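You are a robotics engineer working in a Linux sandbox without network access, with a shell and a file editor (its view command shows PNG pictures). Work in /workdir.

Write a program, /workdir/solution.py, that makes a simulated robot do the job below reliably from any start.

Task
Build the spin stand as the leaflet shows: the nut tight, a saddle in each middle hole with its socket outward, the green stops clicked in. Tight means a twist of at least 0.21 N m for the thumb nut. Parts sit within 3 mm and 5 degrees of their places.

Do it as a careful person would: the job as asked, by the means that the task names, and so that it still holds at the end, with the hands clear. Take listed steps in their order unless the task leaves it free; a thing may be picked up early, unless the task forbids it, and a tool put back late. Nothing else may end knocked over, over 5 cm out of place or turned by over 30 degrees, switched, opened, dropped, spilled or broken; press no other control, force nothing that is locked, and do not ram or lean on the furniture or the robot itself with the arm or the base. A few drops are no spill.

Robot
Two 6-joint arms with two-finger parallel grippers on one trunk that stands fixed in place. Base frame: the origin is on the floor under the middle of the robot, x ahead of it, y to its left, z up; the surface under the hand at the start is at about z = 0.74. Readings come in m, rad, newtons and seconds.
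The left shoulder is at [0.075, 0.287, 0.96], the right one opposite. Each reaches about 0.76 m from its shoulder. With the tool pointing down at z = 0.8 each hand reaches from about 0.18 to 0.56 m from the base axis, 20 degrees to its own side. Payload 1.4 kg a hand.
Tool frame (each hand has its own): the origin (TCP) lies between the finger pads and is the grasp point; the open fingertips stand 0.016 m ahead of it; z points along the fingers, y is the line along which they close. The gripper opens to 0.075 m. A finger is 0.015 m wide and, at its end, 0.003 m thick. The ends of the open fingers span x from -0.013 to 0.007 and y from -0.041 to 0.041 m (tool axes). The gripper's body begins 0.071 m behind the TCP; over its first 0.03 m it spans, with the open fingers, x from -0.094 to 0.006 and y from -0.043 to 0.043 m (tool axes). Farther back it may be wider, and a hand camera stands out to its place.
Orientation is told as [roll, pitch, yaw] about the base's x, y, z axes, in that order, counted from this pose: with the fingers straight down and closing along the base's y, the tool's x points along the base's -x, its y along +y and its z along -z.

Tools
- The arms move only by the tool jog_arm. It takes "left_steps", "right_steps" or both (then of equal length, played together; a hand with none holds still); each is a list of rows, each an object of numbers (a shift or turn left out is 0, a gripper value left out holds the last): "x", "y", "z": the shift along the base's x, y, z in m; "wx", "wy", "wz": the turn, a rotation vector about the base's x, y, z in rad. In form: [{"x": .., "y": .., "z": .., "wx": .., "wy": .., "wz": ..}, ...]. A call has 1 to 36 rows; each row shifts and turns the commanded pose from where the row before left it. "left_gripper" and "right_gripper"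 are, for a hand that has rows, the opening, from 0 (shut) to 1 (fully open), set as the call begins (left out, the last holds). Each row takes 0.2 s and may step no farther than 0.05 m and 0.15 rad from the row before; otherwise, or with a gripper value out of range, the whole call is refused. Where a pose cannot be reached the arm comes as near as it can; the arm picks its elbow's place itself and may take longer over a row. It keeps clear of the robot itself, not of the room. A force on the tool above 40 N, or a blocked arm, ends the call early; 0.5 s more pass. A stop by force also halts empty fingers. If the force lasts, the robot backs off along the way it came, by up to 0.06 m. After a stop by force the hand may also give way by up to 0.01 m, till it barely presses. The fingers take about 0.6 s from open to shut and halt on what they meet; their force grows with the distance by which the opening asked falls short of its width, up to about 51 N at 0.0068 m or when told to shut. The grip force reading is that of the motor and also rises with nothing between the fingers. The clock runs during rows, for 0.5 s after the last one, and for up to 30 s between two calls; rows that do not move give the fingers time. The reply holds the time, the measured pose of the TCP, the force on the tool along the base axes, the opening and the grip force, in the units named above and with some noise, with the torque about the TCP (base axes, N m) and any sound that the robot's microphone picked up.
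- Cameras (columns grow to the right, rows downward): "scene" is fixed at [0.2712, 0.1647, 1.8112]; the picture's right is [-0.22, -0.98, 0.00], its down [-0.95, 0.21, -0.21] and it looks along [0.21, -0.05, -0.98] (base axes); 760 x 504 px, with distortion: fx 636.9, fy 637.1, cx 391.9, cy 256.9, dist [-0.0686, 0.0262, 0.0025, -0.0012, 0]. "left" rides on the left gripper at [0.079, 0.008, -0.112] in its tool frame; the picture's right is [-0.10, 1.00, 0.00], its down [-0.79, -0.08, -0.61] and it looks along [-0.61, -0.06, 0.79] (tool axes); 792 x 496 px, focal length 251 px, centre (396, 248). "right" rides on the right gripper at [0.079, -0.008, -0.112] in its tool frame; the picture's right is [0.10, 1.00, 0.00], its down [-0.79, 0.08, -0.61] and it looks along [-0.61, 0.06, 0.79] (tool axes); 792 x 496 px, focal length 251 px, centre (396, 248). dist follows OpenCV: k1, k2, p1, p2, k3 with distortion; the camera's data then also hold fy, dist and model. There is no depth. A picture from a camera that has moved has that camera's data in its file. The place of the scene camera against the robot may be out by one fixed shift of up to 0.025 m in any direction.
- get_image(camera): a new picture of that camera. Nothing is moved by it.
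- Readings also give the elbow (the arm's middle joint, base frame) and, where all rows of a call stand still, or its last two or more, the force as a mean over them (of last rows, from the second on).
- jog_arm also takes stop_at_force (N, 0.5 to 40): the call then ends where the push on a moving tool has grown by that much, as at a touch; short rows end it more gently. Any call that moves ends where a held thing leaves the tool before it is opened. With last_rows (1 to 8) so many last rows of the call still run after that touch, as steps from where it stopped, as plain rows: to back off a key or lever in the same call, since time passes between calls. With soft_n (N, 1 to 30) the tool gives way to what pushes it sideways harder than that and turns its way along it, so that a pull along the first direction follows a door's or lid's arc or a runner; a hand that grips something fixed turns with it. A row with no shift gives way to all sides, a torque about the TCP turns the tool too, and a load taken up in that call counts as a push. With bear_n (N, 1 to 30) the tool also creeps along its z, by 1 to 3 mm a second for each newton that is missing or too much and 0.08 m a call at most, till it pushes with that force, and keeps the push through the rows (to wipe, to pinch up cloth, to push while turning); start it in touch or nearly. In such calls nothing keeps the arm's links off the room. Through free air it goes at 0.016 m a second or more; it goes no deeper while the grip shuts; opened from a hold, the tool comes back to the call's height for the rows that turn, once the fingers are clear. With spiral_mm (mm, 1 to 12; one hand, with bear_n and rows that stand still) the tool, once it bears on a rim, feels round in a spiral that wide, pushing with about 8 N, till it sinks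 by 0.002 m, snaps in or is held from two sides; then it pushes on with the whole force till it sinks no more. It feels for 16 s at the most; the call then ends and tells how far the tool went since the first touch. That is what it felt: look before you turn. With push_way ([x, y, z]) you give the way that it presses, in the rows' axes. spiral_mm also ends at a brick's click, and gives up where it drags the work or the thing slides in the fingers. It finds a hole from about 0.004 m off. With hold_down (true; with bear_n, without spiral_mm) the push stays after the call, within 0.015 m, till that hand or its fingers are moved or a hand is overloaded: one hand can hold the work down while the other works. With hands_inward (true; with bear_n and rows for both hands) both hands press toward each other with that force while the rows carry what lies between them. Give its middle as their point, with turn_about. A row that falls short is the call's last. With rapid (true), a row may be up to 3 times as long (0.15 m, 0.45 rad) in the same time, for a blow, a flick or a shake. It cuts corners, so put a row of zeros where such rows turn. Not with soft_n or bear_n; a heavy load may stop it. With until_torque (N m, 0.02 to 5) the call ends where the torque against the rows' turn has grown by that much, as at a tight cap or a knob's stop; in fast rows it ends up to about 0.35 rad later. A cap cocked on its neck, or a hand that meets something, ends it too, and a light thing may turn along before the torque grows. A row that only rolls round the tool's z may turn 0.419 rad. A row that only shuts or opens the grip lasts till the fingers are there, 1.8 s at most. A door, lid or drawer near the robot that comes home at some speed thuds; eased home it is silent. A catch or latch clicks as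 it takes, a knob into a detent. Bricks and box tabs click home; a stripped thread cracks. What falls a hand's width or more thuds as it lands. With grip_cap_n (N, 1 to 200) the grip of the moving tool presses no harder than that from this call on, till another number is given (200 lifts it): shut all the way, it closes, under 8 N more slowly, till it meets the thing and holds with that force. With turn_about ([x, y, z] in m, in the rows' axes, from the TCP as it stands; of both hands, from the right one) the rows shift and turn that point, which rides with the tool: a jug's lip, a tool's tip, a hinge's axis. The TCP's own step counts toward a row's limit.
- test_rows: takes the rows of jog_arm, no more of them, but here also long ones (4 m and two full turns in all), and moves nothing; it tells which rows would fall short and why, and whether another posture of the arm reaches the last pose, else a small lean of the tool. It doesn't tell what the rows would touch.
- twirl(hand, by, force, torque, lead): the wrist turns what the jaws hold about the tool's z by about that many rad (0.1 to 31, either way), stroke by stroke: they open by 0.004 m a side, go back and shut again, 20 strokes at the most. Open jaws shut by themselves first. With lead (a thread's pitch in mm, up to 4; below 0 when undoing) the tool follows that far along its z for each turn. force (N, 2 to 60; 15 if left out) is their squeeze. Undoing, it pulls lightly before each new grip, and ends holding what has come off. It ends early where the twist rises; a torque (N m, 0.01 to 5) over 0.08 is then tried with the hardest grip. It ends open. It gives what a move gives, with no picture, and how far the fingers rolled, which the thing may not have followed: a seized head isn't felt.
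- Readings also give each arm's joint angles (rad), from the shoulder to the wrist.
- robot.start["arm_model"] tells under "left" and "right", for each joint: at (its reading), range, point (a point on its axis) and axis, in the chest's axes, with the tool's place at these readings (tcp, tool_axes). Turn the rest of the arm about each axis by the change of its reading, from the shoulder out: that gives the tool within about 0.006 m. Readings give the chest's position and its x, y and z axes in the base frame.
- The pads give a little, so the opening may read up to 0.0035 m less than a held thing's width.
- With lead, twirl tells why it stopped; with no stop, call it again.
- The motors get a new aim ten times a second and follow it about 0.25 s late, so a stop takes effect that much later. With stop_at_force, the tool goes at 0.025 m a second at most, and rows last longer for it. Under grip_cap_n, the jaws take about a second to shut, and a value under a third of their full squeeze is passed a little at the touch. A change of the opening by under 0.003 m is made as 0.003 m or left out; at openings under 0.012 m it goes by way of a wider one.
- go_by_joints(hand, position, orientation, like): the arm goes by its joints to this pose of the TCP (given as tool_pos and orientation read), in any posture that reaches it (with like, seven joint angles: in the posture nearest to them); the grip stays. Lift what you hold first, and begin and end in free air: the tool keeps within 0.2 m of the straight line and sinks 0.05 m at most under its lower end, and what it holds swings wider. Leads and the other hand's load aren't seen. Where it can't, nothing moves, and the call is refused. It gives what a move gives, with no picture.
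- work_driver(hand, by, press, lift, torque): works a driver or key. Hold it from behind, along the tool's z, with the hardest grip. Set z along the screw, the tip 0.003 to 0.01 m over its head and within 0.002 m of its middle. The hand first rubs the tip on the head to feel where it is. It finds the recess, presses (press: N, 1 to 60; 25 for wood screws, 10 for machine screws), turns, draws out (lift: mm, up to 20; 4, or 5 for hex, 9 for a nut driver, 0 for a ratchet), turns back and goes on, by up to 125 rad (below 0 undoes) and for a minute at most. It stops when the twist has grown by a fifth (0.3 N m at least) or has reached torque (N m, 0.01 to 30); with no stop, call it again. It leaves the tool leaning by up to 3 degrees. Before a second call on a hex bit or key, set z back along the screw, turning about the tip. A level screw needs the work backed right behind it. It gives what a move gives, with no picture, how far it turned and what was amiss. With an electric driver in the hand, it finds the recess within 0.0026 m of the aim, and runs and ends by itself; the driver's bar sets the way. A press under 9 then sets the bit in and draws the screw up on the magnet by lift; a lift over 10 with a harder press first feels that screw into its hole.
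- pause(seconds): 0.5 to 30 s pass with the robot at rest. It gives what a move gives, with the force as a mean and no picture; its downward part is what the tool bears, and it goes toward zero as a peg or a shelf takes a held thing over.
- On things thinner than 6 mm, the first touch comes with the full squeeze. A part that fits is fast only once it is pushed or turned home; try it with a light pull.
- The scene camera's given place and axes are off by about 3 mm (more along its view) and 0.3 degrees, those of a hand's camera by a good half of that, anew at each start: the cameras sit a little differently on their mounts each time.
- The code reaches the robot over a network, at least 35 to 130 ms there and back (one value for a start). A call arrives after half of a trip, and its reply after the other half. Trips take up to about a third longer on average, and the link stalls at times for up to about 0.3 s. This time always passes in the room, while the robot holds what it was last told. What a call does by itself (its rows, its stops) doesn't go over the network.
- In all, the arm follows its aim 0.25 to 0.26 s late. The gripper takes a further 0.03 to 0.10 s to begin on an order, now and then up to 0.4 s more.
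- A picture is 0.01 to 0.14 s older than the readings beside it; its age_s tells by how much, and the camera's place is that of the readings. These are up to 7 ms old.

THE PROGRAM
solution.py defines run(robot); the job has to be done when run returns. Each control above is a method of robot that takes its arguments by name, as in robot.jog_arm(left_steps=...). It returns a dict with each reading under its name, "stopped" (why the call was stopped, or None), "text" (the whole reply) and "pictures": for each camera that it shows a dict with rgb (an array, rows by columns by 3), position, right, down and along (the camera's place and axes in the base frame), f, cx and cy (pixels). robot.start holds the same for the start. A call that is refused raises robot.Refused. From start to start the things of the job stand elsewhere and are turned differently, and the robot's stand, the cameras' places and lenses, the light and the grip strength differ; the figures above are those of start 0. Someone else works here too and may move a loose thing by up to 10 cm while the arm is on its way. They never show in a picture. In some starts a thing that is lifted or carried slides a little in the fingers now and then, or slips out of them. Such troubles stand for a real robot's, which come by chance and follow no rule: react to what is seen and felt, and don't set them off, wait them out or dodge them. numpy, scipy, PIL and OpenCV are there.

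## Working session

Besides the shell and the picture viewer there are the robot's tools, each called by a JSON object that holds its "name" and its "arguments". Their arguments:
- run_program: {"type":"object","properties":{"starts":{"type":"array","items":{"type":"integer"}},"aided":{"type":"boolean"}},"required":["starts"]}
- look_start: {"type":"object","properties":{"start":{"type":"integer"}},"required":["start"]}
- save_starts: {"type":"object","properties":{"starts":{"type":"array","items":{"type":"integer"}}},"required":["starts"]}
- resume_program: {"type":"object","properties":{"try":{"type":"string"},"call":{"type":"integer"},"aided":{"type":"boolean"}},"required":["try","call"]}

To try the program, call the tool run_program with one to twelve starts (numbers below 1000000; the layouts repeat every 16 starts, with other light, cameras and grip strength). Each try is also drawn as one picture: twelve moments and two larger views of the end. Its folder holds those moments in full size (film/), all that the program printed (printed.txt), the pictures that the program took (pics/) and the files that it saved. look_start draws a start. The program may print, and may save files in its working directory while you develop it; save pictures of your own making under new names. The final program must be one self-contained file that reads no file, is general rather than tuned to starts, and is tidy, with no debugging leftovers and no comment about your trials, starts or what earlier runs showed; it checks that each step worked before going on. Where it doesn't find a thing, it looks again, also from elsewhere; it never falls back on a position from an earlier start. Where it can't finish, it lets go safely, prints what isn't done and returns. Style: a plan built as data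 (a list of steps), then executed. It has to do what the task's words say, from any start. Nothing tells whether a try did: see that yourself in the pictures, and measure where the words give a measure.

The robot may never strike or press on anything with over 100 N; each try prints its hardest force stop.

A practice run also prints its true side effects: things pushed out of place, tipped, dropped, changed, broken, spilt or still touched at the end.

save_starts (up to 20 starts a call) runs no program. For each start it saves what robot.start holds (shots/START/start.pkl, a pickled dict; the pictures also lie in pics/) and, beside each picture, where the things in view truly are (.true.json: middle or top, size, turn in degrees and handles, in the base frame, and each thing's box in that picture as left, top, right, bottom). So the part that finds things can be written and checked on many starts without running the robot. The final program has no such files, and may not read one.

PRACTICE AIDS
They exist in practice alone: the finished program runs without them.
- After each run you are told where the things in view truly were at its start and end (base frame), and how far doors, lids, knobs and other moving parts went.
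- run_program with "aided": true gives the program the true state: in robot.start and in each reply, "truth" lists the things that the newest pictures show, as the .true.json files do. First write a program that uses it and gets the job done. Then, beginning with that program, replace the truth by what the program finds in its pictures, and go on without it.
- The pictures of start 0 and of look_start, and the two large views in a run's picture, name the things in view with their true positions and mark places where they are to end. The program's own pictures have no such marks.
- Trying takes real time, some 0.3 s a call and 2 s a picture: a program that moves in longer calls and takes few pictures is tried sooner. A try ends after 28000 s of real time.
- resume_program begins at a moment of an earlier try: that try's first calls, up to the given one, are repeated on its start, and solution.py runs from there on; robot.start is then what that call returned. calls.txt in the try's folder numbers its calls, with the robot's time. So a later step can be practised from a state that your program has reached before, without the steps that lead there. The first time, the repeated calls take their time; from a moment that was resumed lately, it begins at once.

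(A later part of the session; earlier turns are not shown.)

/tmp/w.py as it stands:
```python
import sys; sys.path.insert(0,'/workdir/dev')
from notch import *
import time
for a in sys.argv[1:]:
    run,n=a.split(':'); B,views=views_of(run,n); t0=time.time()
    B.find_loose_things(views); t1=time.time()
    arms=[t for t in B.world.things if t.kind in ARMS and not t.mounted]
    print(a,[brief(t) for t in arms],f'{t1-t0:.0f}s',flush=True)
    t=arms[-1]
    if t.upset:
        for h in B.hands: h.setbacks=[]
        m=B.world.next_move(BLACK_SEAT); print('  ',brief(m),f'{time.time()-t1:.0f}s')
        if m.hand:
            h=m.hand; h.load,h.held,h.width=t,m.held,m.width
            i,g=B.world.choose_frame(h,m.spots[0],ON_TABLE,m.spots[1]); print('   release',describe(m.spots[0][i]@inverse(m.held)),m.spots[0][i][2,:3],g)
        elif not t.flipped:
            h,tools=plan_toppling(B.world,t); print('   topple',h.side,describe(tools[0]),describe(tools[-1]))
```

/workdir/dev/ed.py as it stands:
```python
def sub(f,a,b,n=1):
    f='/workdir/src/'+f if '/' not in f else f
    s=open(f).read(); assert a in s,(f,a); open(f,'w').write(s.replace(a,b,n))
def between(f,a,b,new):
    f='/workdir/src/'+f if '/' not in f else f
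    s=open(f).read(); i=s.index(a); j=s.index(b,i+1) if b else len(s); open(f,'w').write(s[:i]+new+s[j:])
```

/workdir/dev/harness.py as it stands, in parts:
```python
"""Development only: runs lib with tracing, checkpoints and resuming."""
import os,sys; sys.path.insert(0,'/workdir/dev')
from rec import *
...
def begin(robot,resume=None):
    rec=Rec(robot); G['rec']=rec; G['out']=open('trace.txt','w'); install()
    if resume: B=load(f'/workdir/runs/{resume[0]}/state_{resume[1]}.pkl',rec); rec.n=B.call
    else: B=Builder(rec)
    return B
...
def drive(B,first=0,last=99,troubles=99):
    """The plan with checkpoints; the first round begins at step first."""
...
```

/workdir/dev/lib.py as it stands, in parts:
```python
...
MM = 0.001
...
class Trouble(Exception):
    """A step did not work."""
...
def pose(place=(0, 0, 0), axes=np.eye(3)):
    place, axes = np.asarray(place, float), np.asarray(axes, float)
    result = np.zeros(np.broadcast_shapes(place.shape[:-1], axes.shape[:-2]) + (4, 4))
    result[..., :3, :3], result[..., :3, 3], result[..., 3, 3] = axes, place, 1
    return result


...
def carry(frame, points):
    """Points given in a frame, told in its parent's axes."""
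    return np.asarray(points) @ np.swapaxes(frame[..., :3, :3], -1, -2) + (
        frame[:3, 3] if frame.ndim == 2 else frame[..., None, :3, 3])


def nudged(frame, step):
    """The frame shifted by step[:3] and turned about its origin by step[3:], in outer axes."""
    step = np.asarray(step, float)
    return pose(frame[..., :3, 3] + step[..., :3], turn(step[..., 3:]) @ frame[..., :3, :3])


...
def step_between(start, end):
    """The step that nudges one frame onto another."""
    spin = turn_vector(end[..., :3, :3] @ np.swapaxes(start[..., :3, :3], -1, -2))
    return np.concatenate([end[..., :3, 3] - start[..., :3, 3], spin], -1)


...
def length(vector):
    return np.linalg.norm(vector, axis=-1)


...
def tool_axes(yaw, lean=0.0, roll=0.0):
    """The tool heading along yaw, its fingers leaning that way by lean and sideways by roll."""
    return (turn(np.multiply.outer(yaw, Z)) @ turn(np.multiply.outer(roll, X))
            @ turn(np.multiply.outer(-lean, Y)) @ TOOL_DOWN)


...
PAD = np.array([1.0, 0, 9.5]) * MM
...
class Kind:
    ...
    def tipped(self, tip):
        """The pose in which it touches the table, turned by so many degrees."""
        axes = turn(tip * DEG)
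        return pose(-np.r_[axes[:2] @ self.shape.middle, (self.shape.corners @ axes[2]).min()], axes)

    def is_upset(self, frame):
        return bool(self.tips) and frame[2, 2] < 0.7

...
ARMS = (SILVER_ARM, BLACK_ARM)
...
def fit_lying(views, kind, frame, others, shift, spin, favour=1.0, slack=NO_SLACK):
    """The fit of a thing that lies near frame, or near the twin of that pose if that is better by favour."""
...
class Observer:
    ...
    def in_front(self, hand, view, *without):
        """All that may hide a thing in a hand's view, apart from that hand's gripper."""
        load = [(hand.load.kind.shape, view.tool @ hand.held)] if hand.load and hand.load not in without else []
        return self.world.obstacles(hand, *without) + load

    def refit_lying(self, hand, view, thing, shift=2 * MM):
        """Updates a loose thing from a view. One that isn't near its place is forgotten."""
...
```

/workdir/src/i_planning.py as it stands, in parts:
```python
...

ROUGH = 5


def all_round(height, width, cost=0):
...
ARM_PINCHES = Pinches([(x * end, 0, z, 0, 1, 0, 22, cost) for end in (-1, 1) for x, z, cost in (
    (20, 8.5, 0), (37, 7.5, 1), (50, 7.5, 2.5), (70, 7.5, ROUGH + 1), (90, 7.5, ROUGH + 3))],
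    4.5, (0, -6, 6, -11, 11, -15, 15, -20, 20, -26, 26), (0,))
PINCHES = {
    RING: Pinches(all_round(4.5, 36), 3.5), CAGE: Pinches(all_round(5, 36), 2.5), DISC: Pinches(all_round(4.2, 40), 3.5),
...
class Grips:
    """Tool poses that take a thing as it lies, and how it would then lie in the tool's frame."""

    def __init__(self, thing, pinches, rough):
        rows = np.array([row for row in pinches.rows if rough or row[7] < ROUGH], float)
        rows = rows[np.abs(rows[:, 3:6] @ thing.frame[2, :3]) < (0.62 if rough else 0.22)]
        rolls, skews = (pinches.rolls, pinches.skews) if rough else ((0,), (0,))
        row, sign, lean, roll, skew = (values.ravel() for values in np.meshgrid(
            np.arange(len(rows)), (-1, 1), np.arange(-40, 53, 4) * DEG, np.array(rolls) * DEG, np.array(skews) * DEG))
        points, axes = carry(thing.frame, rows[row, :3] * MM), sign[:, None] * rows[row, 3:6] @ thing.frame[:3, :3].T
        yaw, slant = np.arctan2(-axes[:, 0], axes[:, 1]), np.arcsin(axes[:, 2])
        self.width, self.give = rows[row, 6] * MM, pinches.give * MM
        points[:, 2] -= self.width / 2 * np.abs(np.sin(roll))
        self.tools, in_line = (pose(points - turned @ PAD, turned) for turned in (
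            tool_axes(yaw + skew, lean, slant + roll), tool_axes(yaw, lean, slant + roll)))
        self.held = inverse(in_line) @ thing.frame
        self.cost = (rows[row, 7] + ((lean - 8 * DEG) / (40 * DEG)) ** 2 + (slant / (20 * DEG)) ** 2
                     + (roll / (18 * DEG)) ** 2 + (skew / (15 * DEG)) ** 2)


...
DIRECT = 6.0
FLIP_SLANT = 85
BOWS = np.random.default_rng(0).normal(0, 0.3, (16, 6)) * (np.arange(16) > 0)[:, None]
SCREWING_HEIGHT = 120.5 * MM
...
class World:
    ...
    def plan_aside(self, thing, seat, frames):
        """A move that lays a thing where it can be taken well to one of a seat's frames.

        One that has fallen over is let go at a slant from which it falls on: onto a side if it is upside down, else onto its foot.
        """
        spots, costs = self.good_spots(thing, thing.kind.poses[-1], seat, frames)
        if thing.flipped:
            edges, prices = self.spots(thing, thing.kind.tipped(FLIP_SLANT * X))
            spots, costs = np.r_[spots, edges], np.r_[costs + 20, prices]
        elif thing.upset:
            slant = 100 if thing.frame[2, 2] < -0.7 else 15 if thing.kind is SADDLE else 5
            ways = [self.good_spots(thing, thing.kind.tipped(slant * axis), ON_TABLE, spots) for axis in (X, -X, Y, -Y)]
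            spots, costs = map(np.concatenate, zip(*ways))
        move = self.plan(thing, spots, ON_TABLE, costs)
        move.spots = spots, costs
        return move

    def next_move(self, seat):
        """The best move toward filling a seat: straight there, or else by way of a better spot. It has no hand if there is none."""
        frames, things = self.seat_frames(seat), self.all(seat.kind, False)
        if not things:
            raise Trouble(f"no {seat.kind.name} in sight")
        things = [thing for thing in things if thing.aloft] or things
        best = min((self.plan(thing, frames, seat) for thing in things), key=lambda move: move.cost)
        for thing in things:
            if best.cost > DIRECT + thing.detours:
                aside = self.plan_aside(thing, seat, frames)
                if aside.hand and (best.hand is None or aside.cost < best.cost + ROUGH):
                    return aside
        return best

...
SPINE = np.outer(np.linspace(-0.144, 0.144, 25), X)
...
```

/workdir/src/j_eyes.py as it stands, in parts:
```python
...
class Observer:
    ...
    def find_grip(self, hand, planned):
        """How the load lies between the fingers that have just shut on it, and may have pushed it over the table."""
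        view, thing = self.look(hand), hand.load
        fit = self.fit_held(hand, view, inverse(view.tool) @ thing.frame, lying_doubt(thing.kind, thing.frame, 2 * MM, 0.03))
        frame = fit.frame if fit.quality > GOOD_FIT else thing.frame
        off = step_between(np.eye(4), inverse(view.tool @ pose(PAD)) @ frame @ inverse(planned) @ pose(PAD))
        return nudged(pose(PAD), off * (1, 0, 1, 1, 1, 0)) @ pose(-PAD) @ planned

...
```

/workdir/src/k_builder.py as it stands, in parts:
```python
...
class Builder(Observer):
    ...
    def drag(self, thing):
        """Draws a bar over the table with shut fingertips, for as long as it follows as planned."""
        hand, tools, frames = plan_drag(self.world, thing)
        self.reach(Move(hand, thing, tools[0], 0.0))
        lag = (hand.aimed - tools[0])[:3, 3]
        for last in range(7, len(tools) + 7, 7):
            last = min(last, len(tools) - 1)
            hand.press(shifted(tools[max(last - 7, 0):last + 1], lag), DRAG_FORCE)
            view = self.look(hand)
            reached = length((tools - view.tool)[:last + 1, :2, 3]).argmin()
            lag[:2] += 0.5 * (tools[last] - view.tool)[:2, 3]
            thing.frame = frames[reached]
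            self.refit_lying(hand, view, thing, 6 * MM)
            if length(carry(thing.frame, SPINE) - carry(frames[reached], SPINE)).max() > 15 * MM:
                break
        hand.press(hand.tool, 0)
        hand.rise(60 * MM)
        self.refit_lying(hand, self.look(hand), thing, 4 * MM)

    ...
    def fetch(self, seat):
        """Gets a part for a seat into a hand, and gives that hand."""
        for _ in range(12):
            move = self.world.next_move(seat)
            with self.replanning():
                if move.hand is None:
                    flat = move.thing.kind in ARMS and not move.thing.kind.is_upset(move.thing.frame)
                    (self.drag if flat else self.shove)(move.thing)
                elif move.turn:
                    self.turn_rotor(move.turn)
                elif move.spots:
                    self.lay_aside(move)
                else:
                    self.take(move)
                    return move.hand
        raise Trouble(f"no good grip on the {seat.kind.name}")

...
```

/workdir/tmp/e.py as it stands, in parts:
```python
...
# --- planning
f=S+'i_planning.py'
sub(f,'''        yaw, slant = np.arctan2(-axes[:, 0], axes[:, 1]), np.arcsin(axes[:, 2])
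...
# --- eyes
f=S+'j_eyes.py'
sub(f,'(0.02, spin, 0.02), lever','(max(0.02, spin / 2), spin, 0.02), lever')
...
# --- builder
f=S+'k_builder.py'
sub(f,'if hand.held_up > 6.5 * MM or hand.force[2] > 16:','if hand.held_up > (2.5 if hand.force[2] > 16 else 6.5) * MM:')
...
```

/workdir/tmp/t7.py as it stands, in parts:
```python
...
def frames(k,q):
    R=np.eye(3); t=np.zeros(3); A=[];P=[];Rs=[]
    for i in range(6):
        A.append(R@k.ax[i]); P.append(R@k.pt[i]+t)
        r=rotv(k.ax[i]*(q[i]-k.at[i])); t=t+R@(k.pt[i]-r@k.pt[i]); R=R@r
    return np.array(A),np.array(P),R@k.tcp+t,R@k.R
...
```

```bash
cd /workdir; grep -E "put_down|let_go|glide_to|look|go right|set_opening" runs/036_start68/trace.txt | awk '/put_down/{p=1} p{print} /let_go.set/{n=1} n&&/glide/{p=0;n=0}' | sed 's/  */ /g' | cut -c1-120 | grep -E "r-?[5-7][0-9]|glide|set_open" | head -40
```

```text
 36 go right [ 613.1 -281.5 45.5] y40 l0 r-59 0.0232
 39 look right hits 9/12 sd0.76 tool [ 615.1 -280.5 41.2] y38 l6 r-57 vs model [ 0.1 -0.0 0.0]
 41 look right hits 11/15 sd0.70 tool [ 615.1 -282.7 26.2] y42 l-3 r-59 vs model [ 0.1 -0.2 0.0]
 43 look right hits 8/12 sd0.68 tool [ 612.4 -283.4 27.6] y40 l0 r-59 vs model [0.1 0.2 0.0]
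 44 glide_to.follow r rows3 trail[-0.8 -0.7 0.2] F[-6.1 -2.6 1.4] Tz0.08 open23.2
 45 let_go.set_opening r rows1 trail[ 0.9 -1.2 3.4] F[-6.3 -2.5 2.6] Tz0.07 open29.5
 46 glide_to.follow r rows5 trail[ 2.2 -1.2 -1.1] F[ 6.9 2.5 -3.8] Tz0.05 open29.5
 92 glide_to.follow r rows5 trail[ 1.2 -0.5 1.6] F[-1.1 0.1 5.6] Tz0.10 open21.4
 93 let_go.set_opening r rows1 trail[ 1.4 -0.8 1.3] F[-4.8 0.4 5.5] Tz0.10 open29.5
 94 glide_to.follow r rows5 trail[ 4.4 -1.6 -3.7] F[ 1.4 -0.8 -2.8] Tz0.05 open29.5
 129 go right [ 495.0 -381.3 49.2] y-20 l9 r60 0.0214
 131 look right hits 6/12 sd0.82 tool [ 494.0 -386.8 41.8] y-20 l8 r57 vs model [ 0.1 -0.4 -0.4]
 133 look right hits 6/12 sd0.76 tool [ 498.3 -381.1 34.5] y-18 l14 r61 vs model [ 0.1 -0.1 -0.1]
 135 look right hits 6/12 sd0.74 tool [ 495.7 -380.8 31.3] y-20 l10 r60 vs model [ 0.2 -0.1 0.0]
 136 glide_to.follow r rows4 trail[-0.0 0.2 0.7] F[ 0.6 0.0 -0.3] Tz0.01 open21.4
 137 let_go.set_opening r rows1 trail[0.8 0.7 2.6] F[-3.8 3.6 2.2] Tz-0.02 open29.5
 138 glide_to.follow r rows6 trail[2.4 1.7 3.9] F[-6.3 5.6 2.9] Tz-0.05 open29.5
 180 glide_to.follow r rows5 trail[0.7 0.0 1.2] F[-3.3 1.0 2.2] Tz0.09 open21.4
 181 let_go.set_opening r rows1 trail[0.2 0.2 0.5] F[0.3 0.4 3.6] Tz0.05 open29.5
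 182 glide_to.follow r rows5 trail[-0.6 -0.0 -5.4] F[ 0.3 -0.2 -4.1] Tz0.05 open29.5
 222 glide_to.follow r rows5 trail[-0.6 -0.6 1.2] F[-4.9 1.3 1.7] Tz0.06 open21.4
 223 let_go.set_opening r rows1 trail[-0.5 -0.4 0.9] F[-0.3 -0.1 1.5] Tz0.08 open29.5
 224 glide_to.follow r rows5 trail[-1.1 0.1 -4.7] F[ 0.3 -0.6 -3.2] Tz0.06 open29.5
 261 go right [ 459.1 -345.5 46.4] y-0 l21 r-69 0.0214
 263 look right hits 0/3 sd1.43 tool [ 456.8 -344.9 41.5] y-0 l19 r-67 vs model [ 0.0 -0.0 0.0]
 265 look right hits 0/2 sd1.47 tool [ 461.0 -345.9 27.6] y-1 l24 r-69 vs model [ 0.0 -0.0 0.0]
 267 look right hits 0/2 sd1.49 tool [ 460.3 -345.9 26.1] y-1 l23 r-69 vs model [ 0.0 -0.0 0.0]
 268 glide_to.follow r rows3 trail[ 0.5 -0.2 0.0] F[-3.3 -2.3 1.2] Tz0.01 open21.4
 269 let_go.set_opening r rows1 trail[ 0.6 -2.0 4.2] F[-1.8 -0.7 2.1] Tz-0.05 open29.5
 270 glide_to.follow r rows7 trail[ 3.7 -3.7 6.8] F[-4.5 -4.2 2.3] Tz0.05 open29.5
 306 go right [ 464.7 -351.5 45.8] y-20 l0 r70 0.0214
 308 look right hits 5/7 sd0.64 tool [ 463.2 -357.0 38.3] y-19 l0 r67 vs model [-0.1 -0.5 -0.4]
 310 look right hits 0/2 sd1.06 tool [ 467.5 -349.2 32.2] y-16 l12 r71 vs model [0.0 0.0 0.0]
 312 look right hits 0/3 sd1.10 tool [ 464.5 -350.8 24.4] y-22 l-4 r70 vs model [ 0.0 0.0 -0.0]
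 313 glide_to.follow r rows3 trail[ 2.5 -1.9 1.9] F[-4.1 5.8 1.9] Tz-0.10 open21.4
 314 let_go.set_opening r rows1 trail[-0.7 0.3 1.4] F[ 1.5 -1.8 -1.3] Tz0.08 open29.5
 315 glide_to.follow r rows7 trail[ 4.1 -0.9 5.1] F[-3.8 5.7 2.8] Tz-0.05 open29.5
 357 glide_to.follow r rows5 trail[-0.0 0.3 0.9] F[-2.9 -0.3 3.9] Tz0.13 open21.4
 358 let_go.set_opening r rows1 trail[-0.1 0.3 0.4] F[ 0.1 -0.2 2.3] Tz0.08 open29.5
 359 glide_to.follow r rows5 trail[-1.2 1.0 -6.2] F[ 1.7 0.0 -2.0] Tz0.06 open29.5
```

```bash
cd /workdir; cat > /tmp/e3.py <<'EOF'
import sys; sys.path.insert(0,'/workdir/dev')
from ed import *
between('i_planning.py','        if thing.flipped:\n','            slant =','        if thing.upset:\n')
sub('i_planning.py','FLIP_SLANT = 85\n','')
sub('i_planning.py','''            if best.cost > DIRECT + thing.detours:''','''            if best.cost > DIRECT + thing.detours and not (thing.upset and thing.kind in ARMS):''')
sub('k_builder.py','''                if move.hand is None:
                    flat = move.thing.kind in ARMS and not move.thing.kind.is_upset(move.thing.frame)
                    (self.drag if flat else self.shove)(move.thing)
''','''                if move.thing.flipped:
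                    raise Trouble(f"the {seat.kind.name} lies upside down")
                if move.hand is None:
                    (self.drag if move.thing.kind in ARMS and not move.thing.upset else self.shove)(move.thing)
''')
EOF
python3 /tmp/e3.py; python3 build.py; cat > solution.py <<'EOF'
import sys; sys.path.insert(0,'/workdir/dev')
from harness import *
def run(robot):
    drive(begin(robot,("035_start68","t2")),last=8,troubles=4)
EOF
```

```text
(no output)
```

{"name": "resume_program", "arguments": {"try": "035_start68", "call": 269}}

```text
start 68: the program ran to its end; ended at 1168 s after 303 calls; force stops 0; side effects: none; picture: runs/037_start68/film.png
truly, at the start (base frame, m): bearing ring middle [0.483, -0.015, 0.76], turned -90.0 degrees; ball cage middle [0.553, -0.015, 0.761], turned -90.0 degrees; bearing ring middle [0.483, -0.085, 0.76], turned -90.0 degrees; red hub middle [0.479, 0.251, 0.778], turned -94.0 degrees; silver arm middle [0.628, 0.278, 0.757], turned -90.0 degrees; black arm middle [0.628, -0.058, 0.757], turned -90.0 degrees; clamp disc middle [0.553, -0.085, 0.76], turned -90.0 degrees; yellow saddle middle [0.315, 0.223, 0.749], turned -30.0 degrees; yellow saddle middle [0.418, 0.369, 0.749], turned -106.0 degrees; yellow saddle middle [0.541, 0.329, 0.749], turned 167.0 degrees; yellow saddle middle [0.556, 0.416, 0.749], turned -176.0 degrees; thumb nut middle [0.353, -0.075, 0.746], turned 98.0 degrees; green stop peg middle [0.293, 0.11, 0.748], turned -46.0 degrees; green stop peg middle [0.42, -0.044, 0.748], turned 171.0 degrees; green stop peg middle [0.412, -0.222, 0.748], turned -94.0 degrees; green stop peg middle [0.549, -0.258, 0.748], turned 88.0 degrees
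truly, at the end (base frame, m): bearing ring middle [0.458, 0.11, 0.772], turned 128.0 degrees; ball cage middle [0.458, 0.11, 0.777], turned -100.0 degrees; bearing ring middle [0.458, 0.11, 0.782], turned 164.0 degrees; red hub middle [0.458, 0.11, 0.822], turned -50.0 degrees; silver arm middle [0.458, 0.11, 0.839], turned 131.0 degrees; black arm middle [0.459, 0.11, 0.839], turned 40.0 degrees; clamp disc middle [0.553, -0.085, 0.76], turned -90.0 degrees; yellow saddle middle [0.315, 0.223, 0.749], turned -30.0 degrees; yellow saddle middle [0.418, 0.369, 0.749], turned -106.0 degrees; yellow saddle middle [0.541, 0.329, 0.749], turned 167.0 degrees; yellow saddle middle [0.556, 0.416, 0.749], turned -176.0 degrees; thumb nut middle [0.353, -0.075, 0.746], turned 98.0 degrees; green stop peg middle [0.293, 0.11, 0.748], turned -46.0 degrees; green stop peg middle [0.327, -0.186, 0.748], turned -10.0 degrees; green stop peg middle [0.412, -0.222, 0.748], turned -94.0 degrees; green stop peg middle [0.549, -0.258, 0.748], turned 88.0 degrees
Trouble with the black arm: the black arm is not where it was
Trouble with the black arm: the black arm is not where it was
```

```bash
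cd /workdir; grep -E "search black|shove|drag|TROUBLE|SURP|lay_aside|take \[|=== state|fit fit_lying black|offset_of|shove.follow" runs/037_start68/trace.txt | sed 's/  */ /g' | cut -c1-125 | head -90
```

```text
 295 search black arm 1 black arm@[652 -51 11]U[0 1 0] q0.92
 295 === state survey0 at call 295 cpu 29
 295 shove black arm@[652 -51 11]U[0 1 0]
 297 fit fit_lying black arm q0.63 n377 d[ 0.5 -1.3 0.1]mm [ 0.0 -0.0 -0.0]deg
 299 fit fit_lying black arm q0.62 n493 d[-0.2 -0.0 0.1]mm [-0.0 -0.1 -0.1]deg
 301 fit fit_lying black arm q0.63 n492 d[0.0 0.1 0.0]mm [-0.0 -0.1 -0.0]deg
 303 fit fit_lying black arm q0.63 n489 d[0.1 0.1 0.0]mm [-0.0 -0.1 0.0]deg
 305 shove.follow r rows21 trail[13.3 -0.2 5.0] F[ 9.1 2.5 -2.1] Tz0.01 open0.0
 330 search black arm 1 black arm@[648 -52 7]U[0 1 0] q0.53
 330 shove black arm@[648 -52 7]U[0 1 0]
 332 fit fit_lying black arm q0.39 n359 d[ 0.0 -0.7 0.1]mm [0.0 0.0 0.1]deg
 332 fit fit_lying black arm q0.45 n398 d[8.7 0.2 2.7]mm [0.6 0.2 0.3]deg
 334 fit fit_lying black arm q0.34 n493 d[-0.6 -1.0 0.2]mm [-0.0 -0.0 -0.1]deg
 334 fit fit_lying black arm q0.36 n493 d[0.1 1.3 5.5]mm [-0.8 -0.3 -0.0]deg
 336 fit fit_lying black arm q0.35 n494 d[-0.0 0.5 0.2]mm [-0.0 -0.0 0.1]deg
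 336 fit fit_lying black arm q0.37 n490 d[0.5 3.2 6.0]mm [-1.7 -0.4 0.3]deg
 338 shove.follow r rows20 trail[14.4 0.9 10.4] F[9.5 2.2 0.5] Tz0.02 open0.0
 363 search black arm 1 black arm@[653 -54 10]U[0 1 0] q0.62
 363 shove black arm@[663 -54 9]U[ 0 -1 0]
 365 fit fit_lying black arm q0.53 n437 d[0.6 0.7 0.0]mm [ 0.0 -0.0 -1.1]deg
 367 fit fit_lying black arm q0.47 n479 d[-0.0 -3.3 0.2]mm [-0.0 0.3 -0.4]deg
 369 fit fit_lying black arm q0.50 n474 d[-0.1 -0.4 0.2]mm [-0.1 0.2 0.1]deg
 371 fit fit_lying black arm q0.51 n473 d[-0.1 0.3 0.2]mm [-0.1 0.2 0.1]deg
 373 shove.follow r rows22 trail[ 2.6 -1.4 1.9] F[-10.0 -3.0 2.3] Tz-0.09 open0.0
 398 search black arm 1 black arm@[668 -52 1] q0.85
 398 drag black arm@[668 -52 1]
 400 fit fit_lying black arm q0.90 n265 d[ 0.1 -0.4 0.1]mm [-0.0 -0.0 0.0]deg
 402 fit fit_lying black arm q0.73 n322 d[ 0.3 -0.4 -0.0]mm [ 0.0 -0.0 -0.0]deg
 404 fit fit_lying black arm q0.71 n326 d[0.1 0.1 0.0]mm [-0.0 -0.0 -0.0]deg
 406 drag.press r rows9 trail[15.5 9.2 11.1] F[2.1 2.4 3.6] Tz-0.06 open0.0
 407 fit fit_lying black arm q0.71 n332 d[1.1 1.3 0.2]mm [-0.1 0.0 0.9]deg
 408 drag.press r rows8 trail[15.8 5.5 11.0] F[-4.3 2.7 4.0] Tz-0.04 open0.0
 409 fit fit_lying black arm q0.72 n332 d[0.6 5.1 0.1]mm [-0.0 -0.0 0.3]deg
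 410 drag.press r rows8 trail[12.9 4.2 10.7] F[-7.3 3.3 6.0] Tz-0.06 open0.0
 411 fit fit_lying black arm q0.65 n332 d[1.8 1.5 0.0]mm [ 0.0 -0.0 -1.1]deg
 412 drag.press r rows7 trail[4.9 0.6 2.4] F[-2.1 -0.1 2.6] Tz0.00 open0.0
 413 fit fit_lying black arm q0.76 n319 d[ 2.0 -5.2 0.1]mm [-0.0 -0.0 -0.7]deg
 414 drag.press r rows10 trail[7.7 0.1 2.5] F[ 9.8 -1.3 -0.1] Tz-0.04 open0.0
 415 fit fit_lying black arm q0.58 n322 d[ 3.6 -5.0 0.0]mm [-0.0 -0.0 1.0]deg
 416 drag.press r rows13 trail[ 6.7 -0.8 1.3] F[ 8.5 -0.6 -0.8] Tz-0.02 open0.0
 417 fit fit_lying black arm q0.06 n333 d[ 3.4 -1.0 0.0]mm [ 0.0 -0.0 -0.6]deg
 417 fit fit_lying black arm q0.16 n318 d[-16.9 -5.8 2.1]mm [-2.6 0.4 8.3]deg
 417 TROUBLE the black arm is not where it was
 417 === state t1 at call 417 cpu 125
 443 search black arm 1 black arm@[ 674 -174 0] q0.92
 443 === state survey1 at call 443 cpu 155
 443 drag black arm@[ 674 -174 0]
 445 fit fit_lying black arm q0.73 n156 d[ 0.1 -0.7 0.0]mm [ 0.0 -0.0 -0.0]deg
 447 fit fit_lying black arm q0.70 n127 d[ 0.5 -0.3 0.0]mm [-0.0 -0.0 -0.2]deg
 449 fit fit_lying black arm q0.80 n107 d[-0.4 0.1 -0.0]mm [0.0 0.0 0.1]deg
 451 drag.press r rows12 trail[18.4 2.7 10.5] F[3.3 2.9 3.1] Tz0.02 open0.0
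 452 fit fit_lying black arm q0.83 n94 d[2.9 2.9 0.0]mm [ 0.0 0.0 -0.3]deg
 453 drag.press r rows12 trail[ 7.3 -0.5 1.1] F[ 6.6 -0.2 1.1] Tz0.04 open0.0
 454 fit fit_lying black arm q0.72 n307 d[20.4 6.4 0.3]mm [ 0.1 -0.0 0.1]deg
 455 drag.press r rows4 trail[0.3 0.4 0.2] F[-2.7 1.4 1.7] Tz0.03 open0.0
 457 fit fit_lying black arm q0.71 n301 d[-0.1 0.2 0.1]mm [ 0.0 -0.0 0.1]deg
 457 drag black arm@[ 678 -212 1]
 459 fit fit_lying black arm q0.70 n323 d[0.1 0.1 0.1]mm [-0.0 -0.0 -0.0]deg
 461 fit fit_lying black arm q0.77 n330 d[ 0.1 -0.2 0.2]mm [-0.1 -0.0 -0.1]deg
 463 fit fit_lying black arm q0.79 n321 d[-0.0 -0.0 0.1]mm [-0.0 -0.0 -0.0]deg
 465 drag.press r rows14 trail[19.4 -2.2 8.5] F[ 7.9 -0.6 2.6] Tz0.03 open0.0
 466 fit fit_lying black arm q0.68 n366 d[ 6.7 -1.7 0.1]mm [-0.0 -0.0 3.1]deg
 467 drag.press r rows11 trail[ 7.8 -4.0 -0.0] F[ 6.1 0.1 -1.5] Tz0.02 open0.0
 468 fit fit_lying black arm q0.07 n354 d[ 5.2 1.4 -0.0]mm [0.0 0.0 1.0]deg
 468 fit fit_lying black arm q0.20 n482 d[ 0.4 -8.2 1.9]mm [ 0.9 -0.5 15.0]deg
 468 TROUBLE the black arm is not where it was
 468 === state t2 at call 468 cpu 166
 494 search black arm 1 black arm@[ 671 -211 0] q0.84
 494 === state survey2 at call 494 cpu 200
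 494 lay_aside [right black arm@[ 671 -211 0] [ 663.1 -231.9 18.5] y-105 l-8 r15 open36 turn0 c8.9]
 494 take [right black arm@[ 671 -211 0] [ 663.1 -231.9 18.5] y-105 l-8 r15 open36 turn0 c8.9]
 496 fit fit_lying black arm q0.72 n415 d[0.2 0.4 0.2]mm [-0.1 0.0 -0.0]deg
 498 fit fit_lying black arm q0.64 n408 d[0.0 0.3 0.1]mm [0.0 0.0 0.0]deg
 500 fit fit_lying black arm q0.65 n412 d[ 0.1 -0.1 0.0]mm [ 0.0 0.0 -0.0]deg
 527 take [right black arm@[ 450 -360 0] [ 427.8 -351.9 17.4] y-20 l28 r0 open36 turn0 c2.2]
 530 fit fit_lying black arm q0.77 n351 d[0.1 1.9 0.1]mm [-0.0 -0.0 0.2]deg
 532 fit fit_lying black arm q0.85 n325 d[-0.8 0.1 0.4]mm [0.0 0.0 0.0]deg
 534 fit fit_lying black arm q0.88 n326 d[-0.2 -0.0 0.1]mm [ 0.0 -0.0 -0.0]deg
 536 fit fit_lying black arm q0.87 n326 d[-0.0 -0.1 0.1]mm [-0.0 -0.0 0.0]deg
 538 fit fit_lying black arm q0.86 n328 d[0.0 0.1 0.0]mm [-0.0 -0.0 0.0]deg
 557 SURPRISE the black arm has missed its place
 572 offset_of . black arm@[459 111 94] .
 572 === state m6 at call 572 cpu 210
```

```bash
cd /workdir; for r in 035_start77 035_start71 035_start69 037_start68; do echo "== $r"; awk '/ drag (silver|black)/{p=1; printf "\n%s %s: ", $1, $4 $5 $6 $7} p&&/drag.press/{match($0,/trail\[[^]]*\]/); s=substr($0,RSTART+5,RLENGTH-5); gsub(/\.[0-9]/,"",s); gsub(/  */," ",s); printf "%s", s} p&&/fit fit_lying/{match($0,/q0\.[0-9]*/); q=substr($0,RSTART+2,RLENGTH-2); if (q+0<0.3) printf "q%s", q} /TROUBLE/{if(p)printf " LOST"; p=0} / (take|lay_aside) /{p=0}' runs/$r/trace.txt; echo; done; grep -E "^ *(40[4-9]|41[0-7]) .*(look|reach)" runs/037_start68/trace.txt | sed 's/  */ /g' | cut -c1-100
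```

```text
== 035_start77

188 arm@[6912730]: 
193 arm@[6972710]: [12 -0 13]q.11q.14 LOST
228 arm@[6872760]: [14 -1 14]q.27[15 -2 15]q.28[16 -1 16][15 -1 17]q.28[16 -0 17][15 1 18][14 -1 9]q.03q.29 LOST
281 arm@[6834821]: [13 3 16][11 3 9]q.24q.28[12 -1 7]q.01q.02 LOST
320 arm@[6864990]: q.26q.27[10 1 9][ 1 -0 -0]
332 arm@[6855010]: [10 2 9]q.03 LOST
373 arm@[6864990]: q.25q.25[14 3 16]q.26q.24[15 3 15]q.23q.23[14 3 15]q.22q.24[14 3 14][ 1 -0 0]
393 arm@[6365351]: [17 6 8][7 1 0][-0 -0 -1]
== 035_start71

141 arm@[6722630]: [13 -5 9][13 -5 10][14 -4 11][20 -5 11][20 -1 10][ 1 -0 1]
199 arm@[6724180]: [19 0 10][18 -0 9]q.29[ 9 -2 1]q.03q.14 LOST
== 035_start69

233 arm@[710-710]: [15 7 11][15 4 11][13 2 11][14 4 12][18 1 12][18 -1 11][ 1 -0 1]
258 arm@[715-2460]: [19 -0 10][ 8 -0 1][ 0 0 -0]
== 037_start68

398 arm@[668-521]: [15 9 11][15 5 11][12 4 10][4 0 2][7 0 2][ 6 -0 1]q.06q.16 LOST
443 arm@[674-1740]: [18 2 10][ 7 -0 1][0 0 0]
457 arm@[678-2121]: [19 -2 8][ 7 -4 -0]q.07q.20 LOST
 404 look right hits 7/11 sd0.66 tool [ 666.4 -192.6 32.5] y-90 l0 r30 vs model [ 0.0 0.3 -0.1]
 407 look right hits 9/10 sd0.63 tool [ 676.4 -219.5 25.1] y-91 l-3 r32 vs model [0.2 0.9 0.0]
 409 look right hits 11/14 sd0.56 tool [ 673.4 -263.0 25.0] y-91 l-1 r32 vs model [0.1 0.3 0.1]
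 411 look right hits 14/19 sd0.52 tool [ 669.3 -298.5 25.2] y-91 l-1 r31 vs model [-0.1 0.2 0.3]
 413 look right hits 15/27 sd0.47 tool [ 661.4 -337.6 15.6] y-91 l0 r28 vs model [-0.2 -0.7 -0.2]
 415 look right hits 15/26 sd0.45 tool [ 664.8 -364.3 15.4] y-91 l0 r29 vs model [-0.0 -0.3 -0.4]
 417 look right hits 16/29 sd0.46 tool [ 629.0 -366.1 15.4] y-91 l0 r29 vs model [-0.1 -0.1 -0.1]
```

```bash
cd /workdir; cat > /tmp/e4.py <<'EOF'
import sys; sys.path.insert(0,'/workdir/dev')
from ed import *
sub('i_planning.py','''    (20, 8.5, 0), (37, 7.5, 1), (50, 7.5, 2.5), (70, 7.5, ROUGH + 1), (90, 7.5, ROUGH + 3))],
''','''    (20, 8.5, 0), (37, 7.5, 1), (50, 7.5, 2.5), (70, 7.5, ROUGH + 1), (90, 7.5, ROUGH + 3))]
    + [(x, 0, 5, 0, 0, 1, 10, ROUGH + abs(x) / 20) for x in (-85, -50, -25, 25, 50, 85)],
''')
sub('i_planning.py','''        self.tools, in_line = (pose(points - turned @ PAD, turned) for turned in (
            tool_axes(yaw + skew, lean, slant + roll), tool_axes(yaw, lean, slant + roll)))
''','''        thin = self.width < 12 * MM
        self.tools, in_line = (pose(points - turned @ PAD, turned) for turned in (
            tool_axes(yaw + skew, lean, slant + roll), tool_axes(yaw, lean, slant + roll * ~thin)))
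''')
sub('i_planning.py','''    """Tool poses that take a thing as it lies, and how it would then lie in the tool's frame."""''',
'''    """Tool poses that take a thing as it lies, and how it would then lie in the tool's frame.

    A thing turns into line with skewed pads as they shut, and a thin one with rolled pads too.
    """''')
sub('i_planning.py','''        if thing.upset:
            slant =''','''        if thing.upset and thing.kind in ARMS:
            spots, costs = self.spots(thing, thing.kind.tipped(45 * X))
        elif thing.upset:
            slant =''')
sub('i_planning.py',''' and not (thing.upset and thing.kind in ARMS):''',''':''')
sub('i_planning.py','''            raise Trouble(f"no {seat.kind.name} in sight")
''','''            raise Trouble(f"no {seat.kind.name} in sight")
        if things[0].flipped:
            raise Trouble(f"the {seat.kind.name} lies upside down")
''')
sub('k_builder.py','''                if move.thing.flipped:
                    raise Trouble(f"the {seat.kind.name} lies upside down")
''','')
sub('k_builder.py','''            thing.frame = frames[reached]
            self.refit_lying(hand, view, thing, 6 * MM)
            if length(carry(thing.frame, SPINE) - carry(frames[reached], SPINE)).max() > 15 * MM:
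                break
''','''            starts = nudged(thing.frame, np.outer((0, 0.5, 1), step_between(thing.frame, frames[reached])))
            others = self.in_front(hand, view, thing)
            thing.frame = max(starts, key=lambda start: fit_lying([view], thing.kind, start, others, 6 * MM, 0.06).quality)
            self.refit_lying(hand, view, thing, 6 * MM)
            slid_off = (tools[reached] - view.tool)[2, 3] > 6 * MM
            if slid_off or length(carry(thing.frame, SPINE) - carry(frames[reached], SPINE)).max() > 15 * MM:
                break
''')
EOF
python3 /tmp/e4.py; python3 build.py; cd dev; (python3 /tmp/w.py 035_start68:{2,4} > /tmp/n1.txt 2>&1 &); python3 /tmp/w.py 035_start68:{6,5} 2>&1 | tail; sleep 3; cat /tmp/n1.txt | tail
```

```text
035_start68:6 ['black arm@[ 661 -129   12]U[0 1 0]'] 21s
   [right black arm@[ 661 -129   12]U[0 1 0] [ 662.5101 -106.5876   17.7871] y-90 l-13 r26 open32 turn0 c10.4] 3s
   release [ 457.6057 -327.0854   16.2961] y-20 l-17 r45 [0.0000 0.7071 0.7071] 0.0025
035_start68:5 ['black arm@[ 666 -122   11]U[0 1 0]'] 20s
   [right black arm@[ 666 -122   11]U[0 1 0] [ 666.5286 -147.7578   17.7286] y-90 l4 r26 open32 turn0 c10.2] 3s
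   release [ 502.0295 -343.5557   16.5111] y-20 l6 r45 [0.0000 0.7071 0.7071] 0.0025
035_start68:2 ['black arm@[652 -51  12]U[0 1 0]'] 20s
   [right black arm@[652 -51  12]U[0 1 0] [652.5463 -77.2987  18.5048] y-90 l-0 r26 open32 turn0 c10.8] 3s
   release [ 502.5913 -343.9498   17.0917] y-20 l0 r45 [0.0000 0.7071 0.7071] 0.0015
035_start68:4 ['black arm@[ 660 -121   11]U[0 1 0]'] 19s
   [right black arm@[ 660 -121   11]U[0 1 0] [ 659.9623 -148.6053   19.5466] y-95 l-9 r20 open24 turn0 c10.2] 3s
   release [ 473.6835 -344.7858   17.6124] y-20 l-11 r45 [0.0000 0.7071 0.7071] 0.0015
```

```bash
cd /workdir; cat > /tmp/e5.py <<'EOF'
import sys; sys.path.insert(0,'/workdir/dev')
from ed import *
sub('i_planning.py','''        thin = self.width < 12 * MM
''','')
sub('i_planning.py','''slant + roll * ~thin)''','''slant + roll * (self.width > THIN))''')
sub('i_planning.py','''ROUGH = 5
''','''ROUGH = 5
THIN = 12 * MM
''')
sub('j_eyes.py','''off * (1, 0, 1, 1, 1, 0))''','''off * (1, 0, 1, hand.width > THIN, 1, 0))''')
EOF
python3 /tmp/e5.py; python3 build.py
```

```text
(no output)
```

{"name": "resume_program", "arguments": {"try": "035_start68", "call": 269}}

```text
start 68: the program ran to its end; ended at 711 s after 109 calls; force stops 0; side effects: none; picture: runs/038_start68/film.png
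truly, at the start (base frame, m): bearing ring middle [0.483, -0.015, 0.76], turned -90.0 degrees; ball cage middle [0.553, -0.015, 0.761], turned -90.0 degrees; bearing ring middle [0.483, -0.085, 0.76], turned -90.0 degrees; red hub middle [0.479, 0.251, 0.778], turned -94.0 degrees; silver arm middle [0.628, 0.278, 0.757], turned -90.0 degrees; black arm middle [0.628, -0.058, 0.757], turned -90.0 degrees; clamp disc middle [0.553, -0.085, 0.76], turned -90.0 degrees; yellow saddle middle [0.315, 0.223, 0.749], turned -30.0 degrees; yellow saddle middle [0.418, 0.369, 0.749], turned -106.0 degrees; yellow saddle middle [0.541, 0.329, 0.749], turned 167.0 degrees; yellow saddle middle [0.556, 0.416, 0.749], turned -176.0 degrees; thumb nut middle [0.353, -0.075, 0.746], turned 98.0 degrees; green stop peg middle [0.293, 0.11, 0.748], turned -46.0 degrees; green stop peg middle [0.42, -0.044, 0.748], turned 171.0 degrees; green stop peg middle [0.412, -0.222, 0.748], turned -94.0 degrees; green stop peg middle [0.549, -0.258, 0.748], turned 88.0 degrees
truly, at the end (base frame, m): bearing ring middle [0.458, 0.11, 0.772], turned 129.0 degrees; ball cage middle [0.458, 0.109, 0.777], turned -100.0 degrees; bearing ring middle [0.458, 0.11, 0.782], turned 158.0 degrees; red hub middle [0.458, 0.11, 0.822], turned -49.0 degrees; silver arm middle [0.458, 0.11, 0.839], turned 132.0 degrees; black arm middle [0.458, 0.111, 0.839], turned 41.0 degrees; clamp disc middle [0.553, -0.085, 0.76], turned -90.0 degrees; yellow saddle middle [0.315, 0.223, 0.749], turned -30.0 degrees; yellow saddle middle [0.418, 0.369, 0.749], turned -106.0 degrees; yellow saddle middle [0.541, 0.329, 0.749], turned 167.0 degrees; yellow saddle middle [0.556, 0.416, 0.749], turned -176.0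 degrees; thumb nut middle [0.353, -0.075, 0.746], turned 98.0 degrees; green stop peg middle [0.293, 0.11, 0.748], turned -46.0 degrees; green stop peg middle [0.327, -0.186, 0.748], turned -10.0 degrees; green stop peg middle [0.412, -0.222, 0.748], turned -94.0 degrees; green stop peg middle [0.549, -0.258, 0.748], turned 88.0 degrees
```

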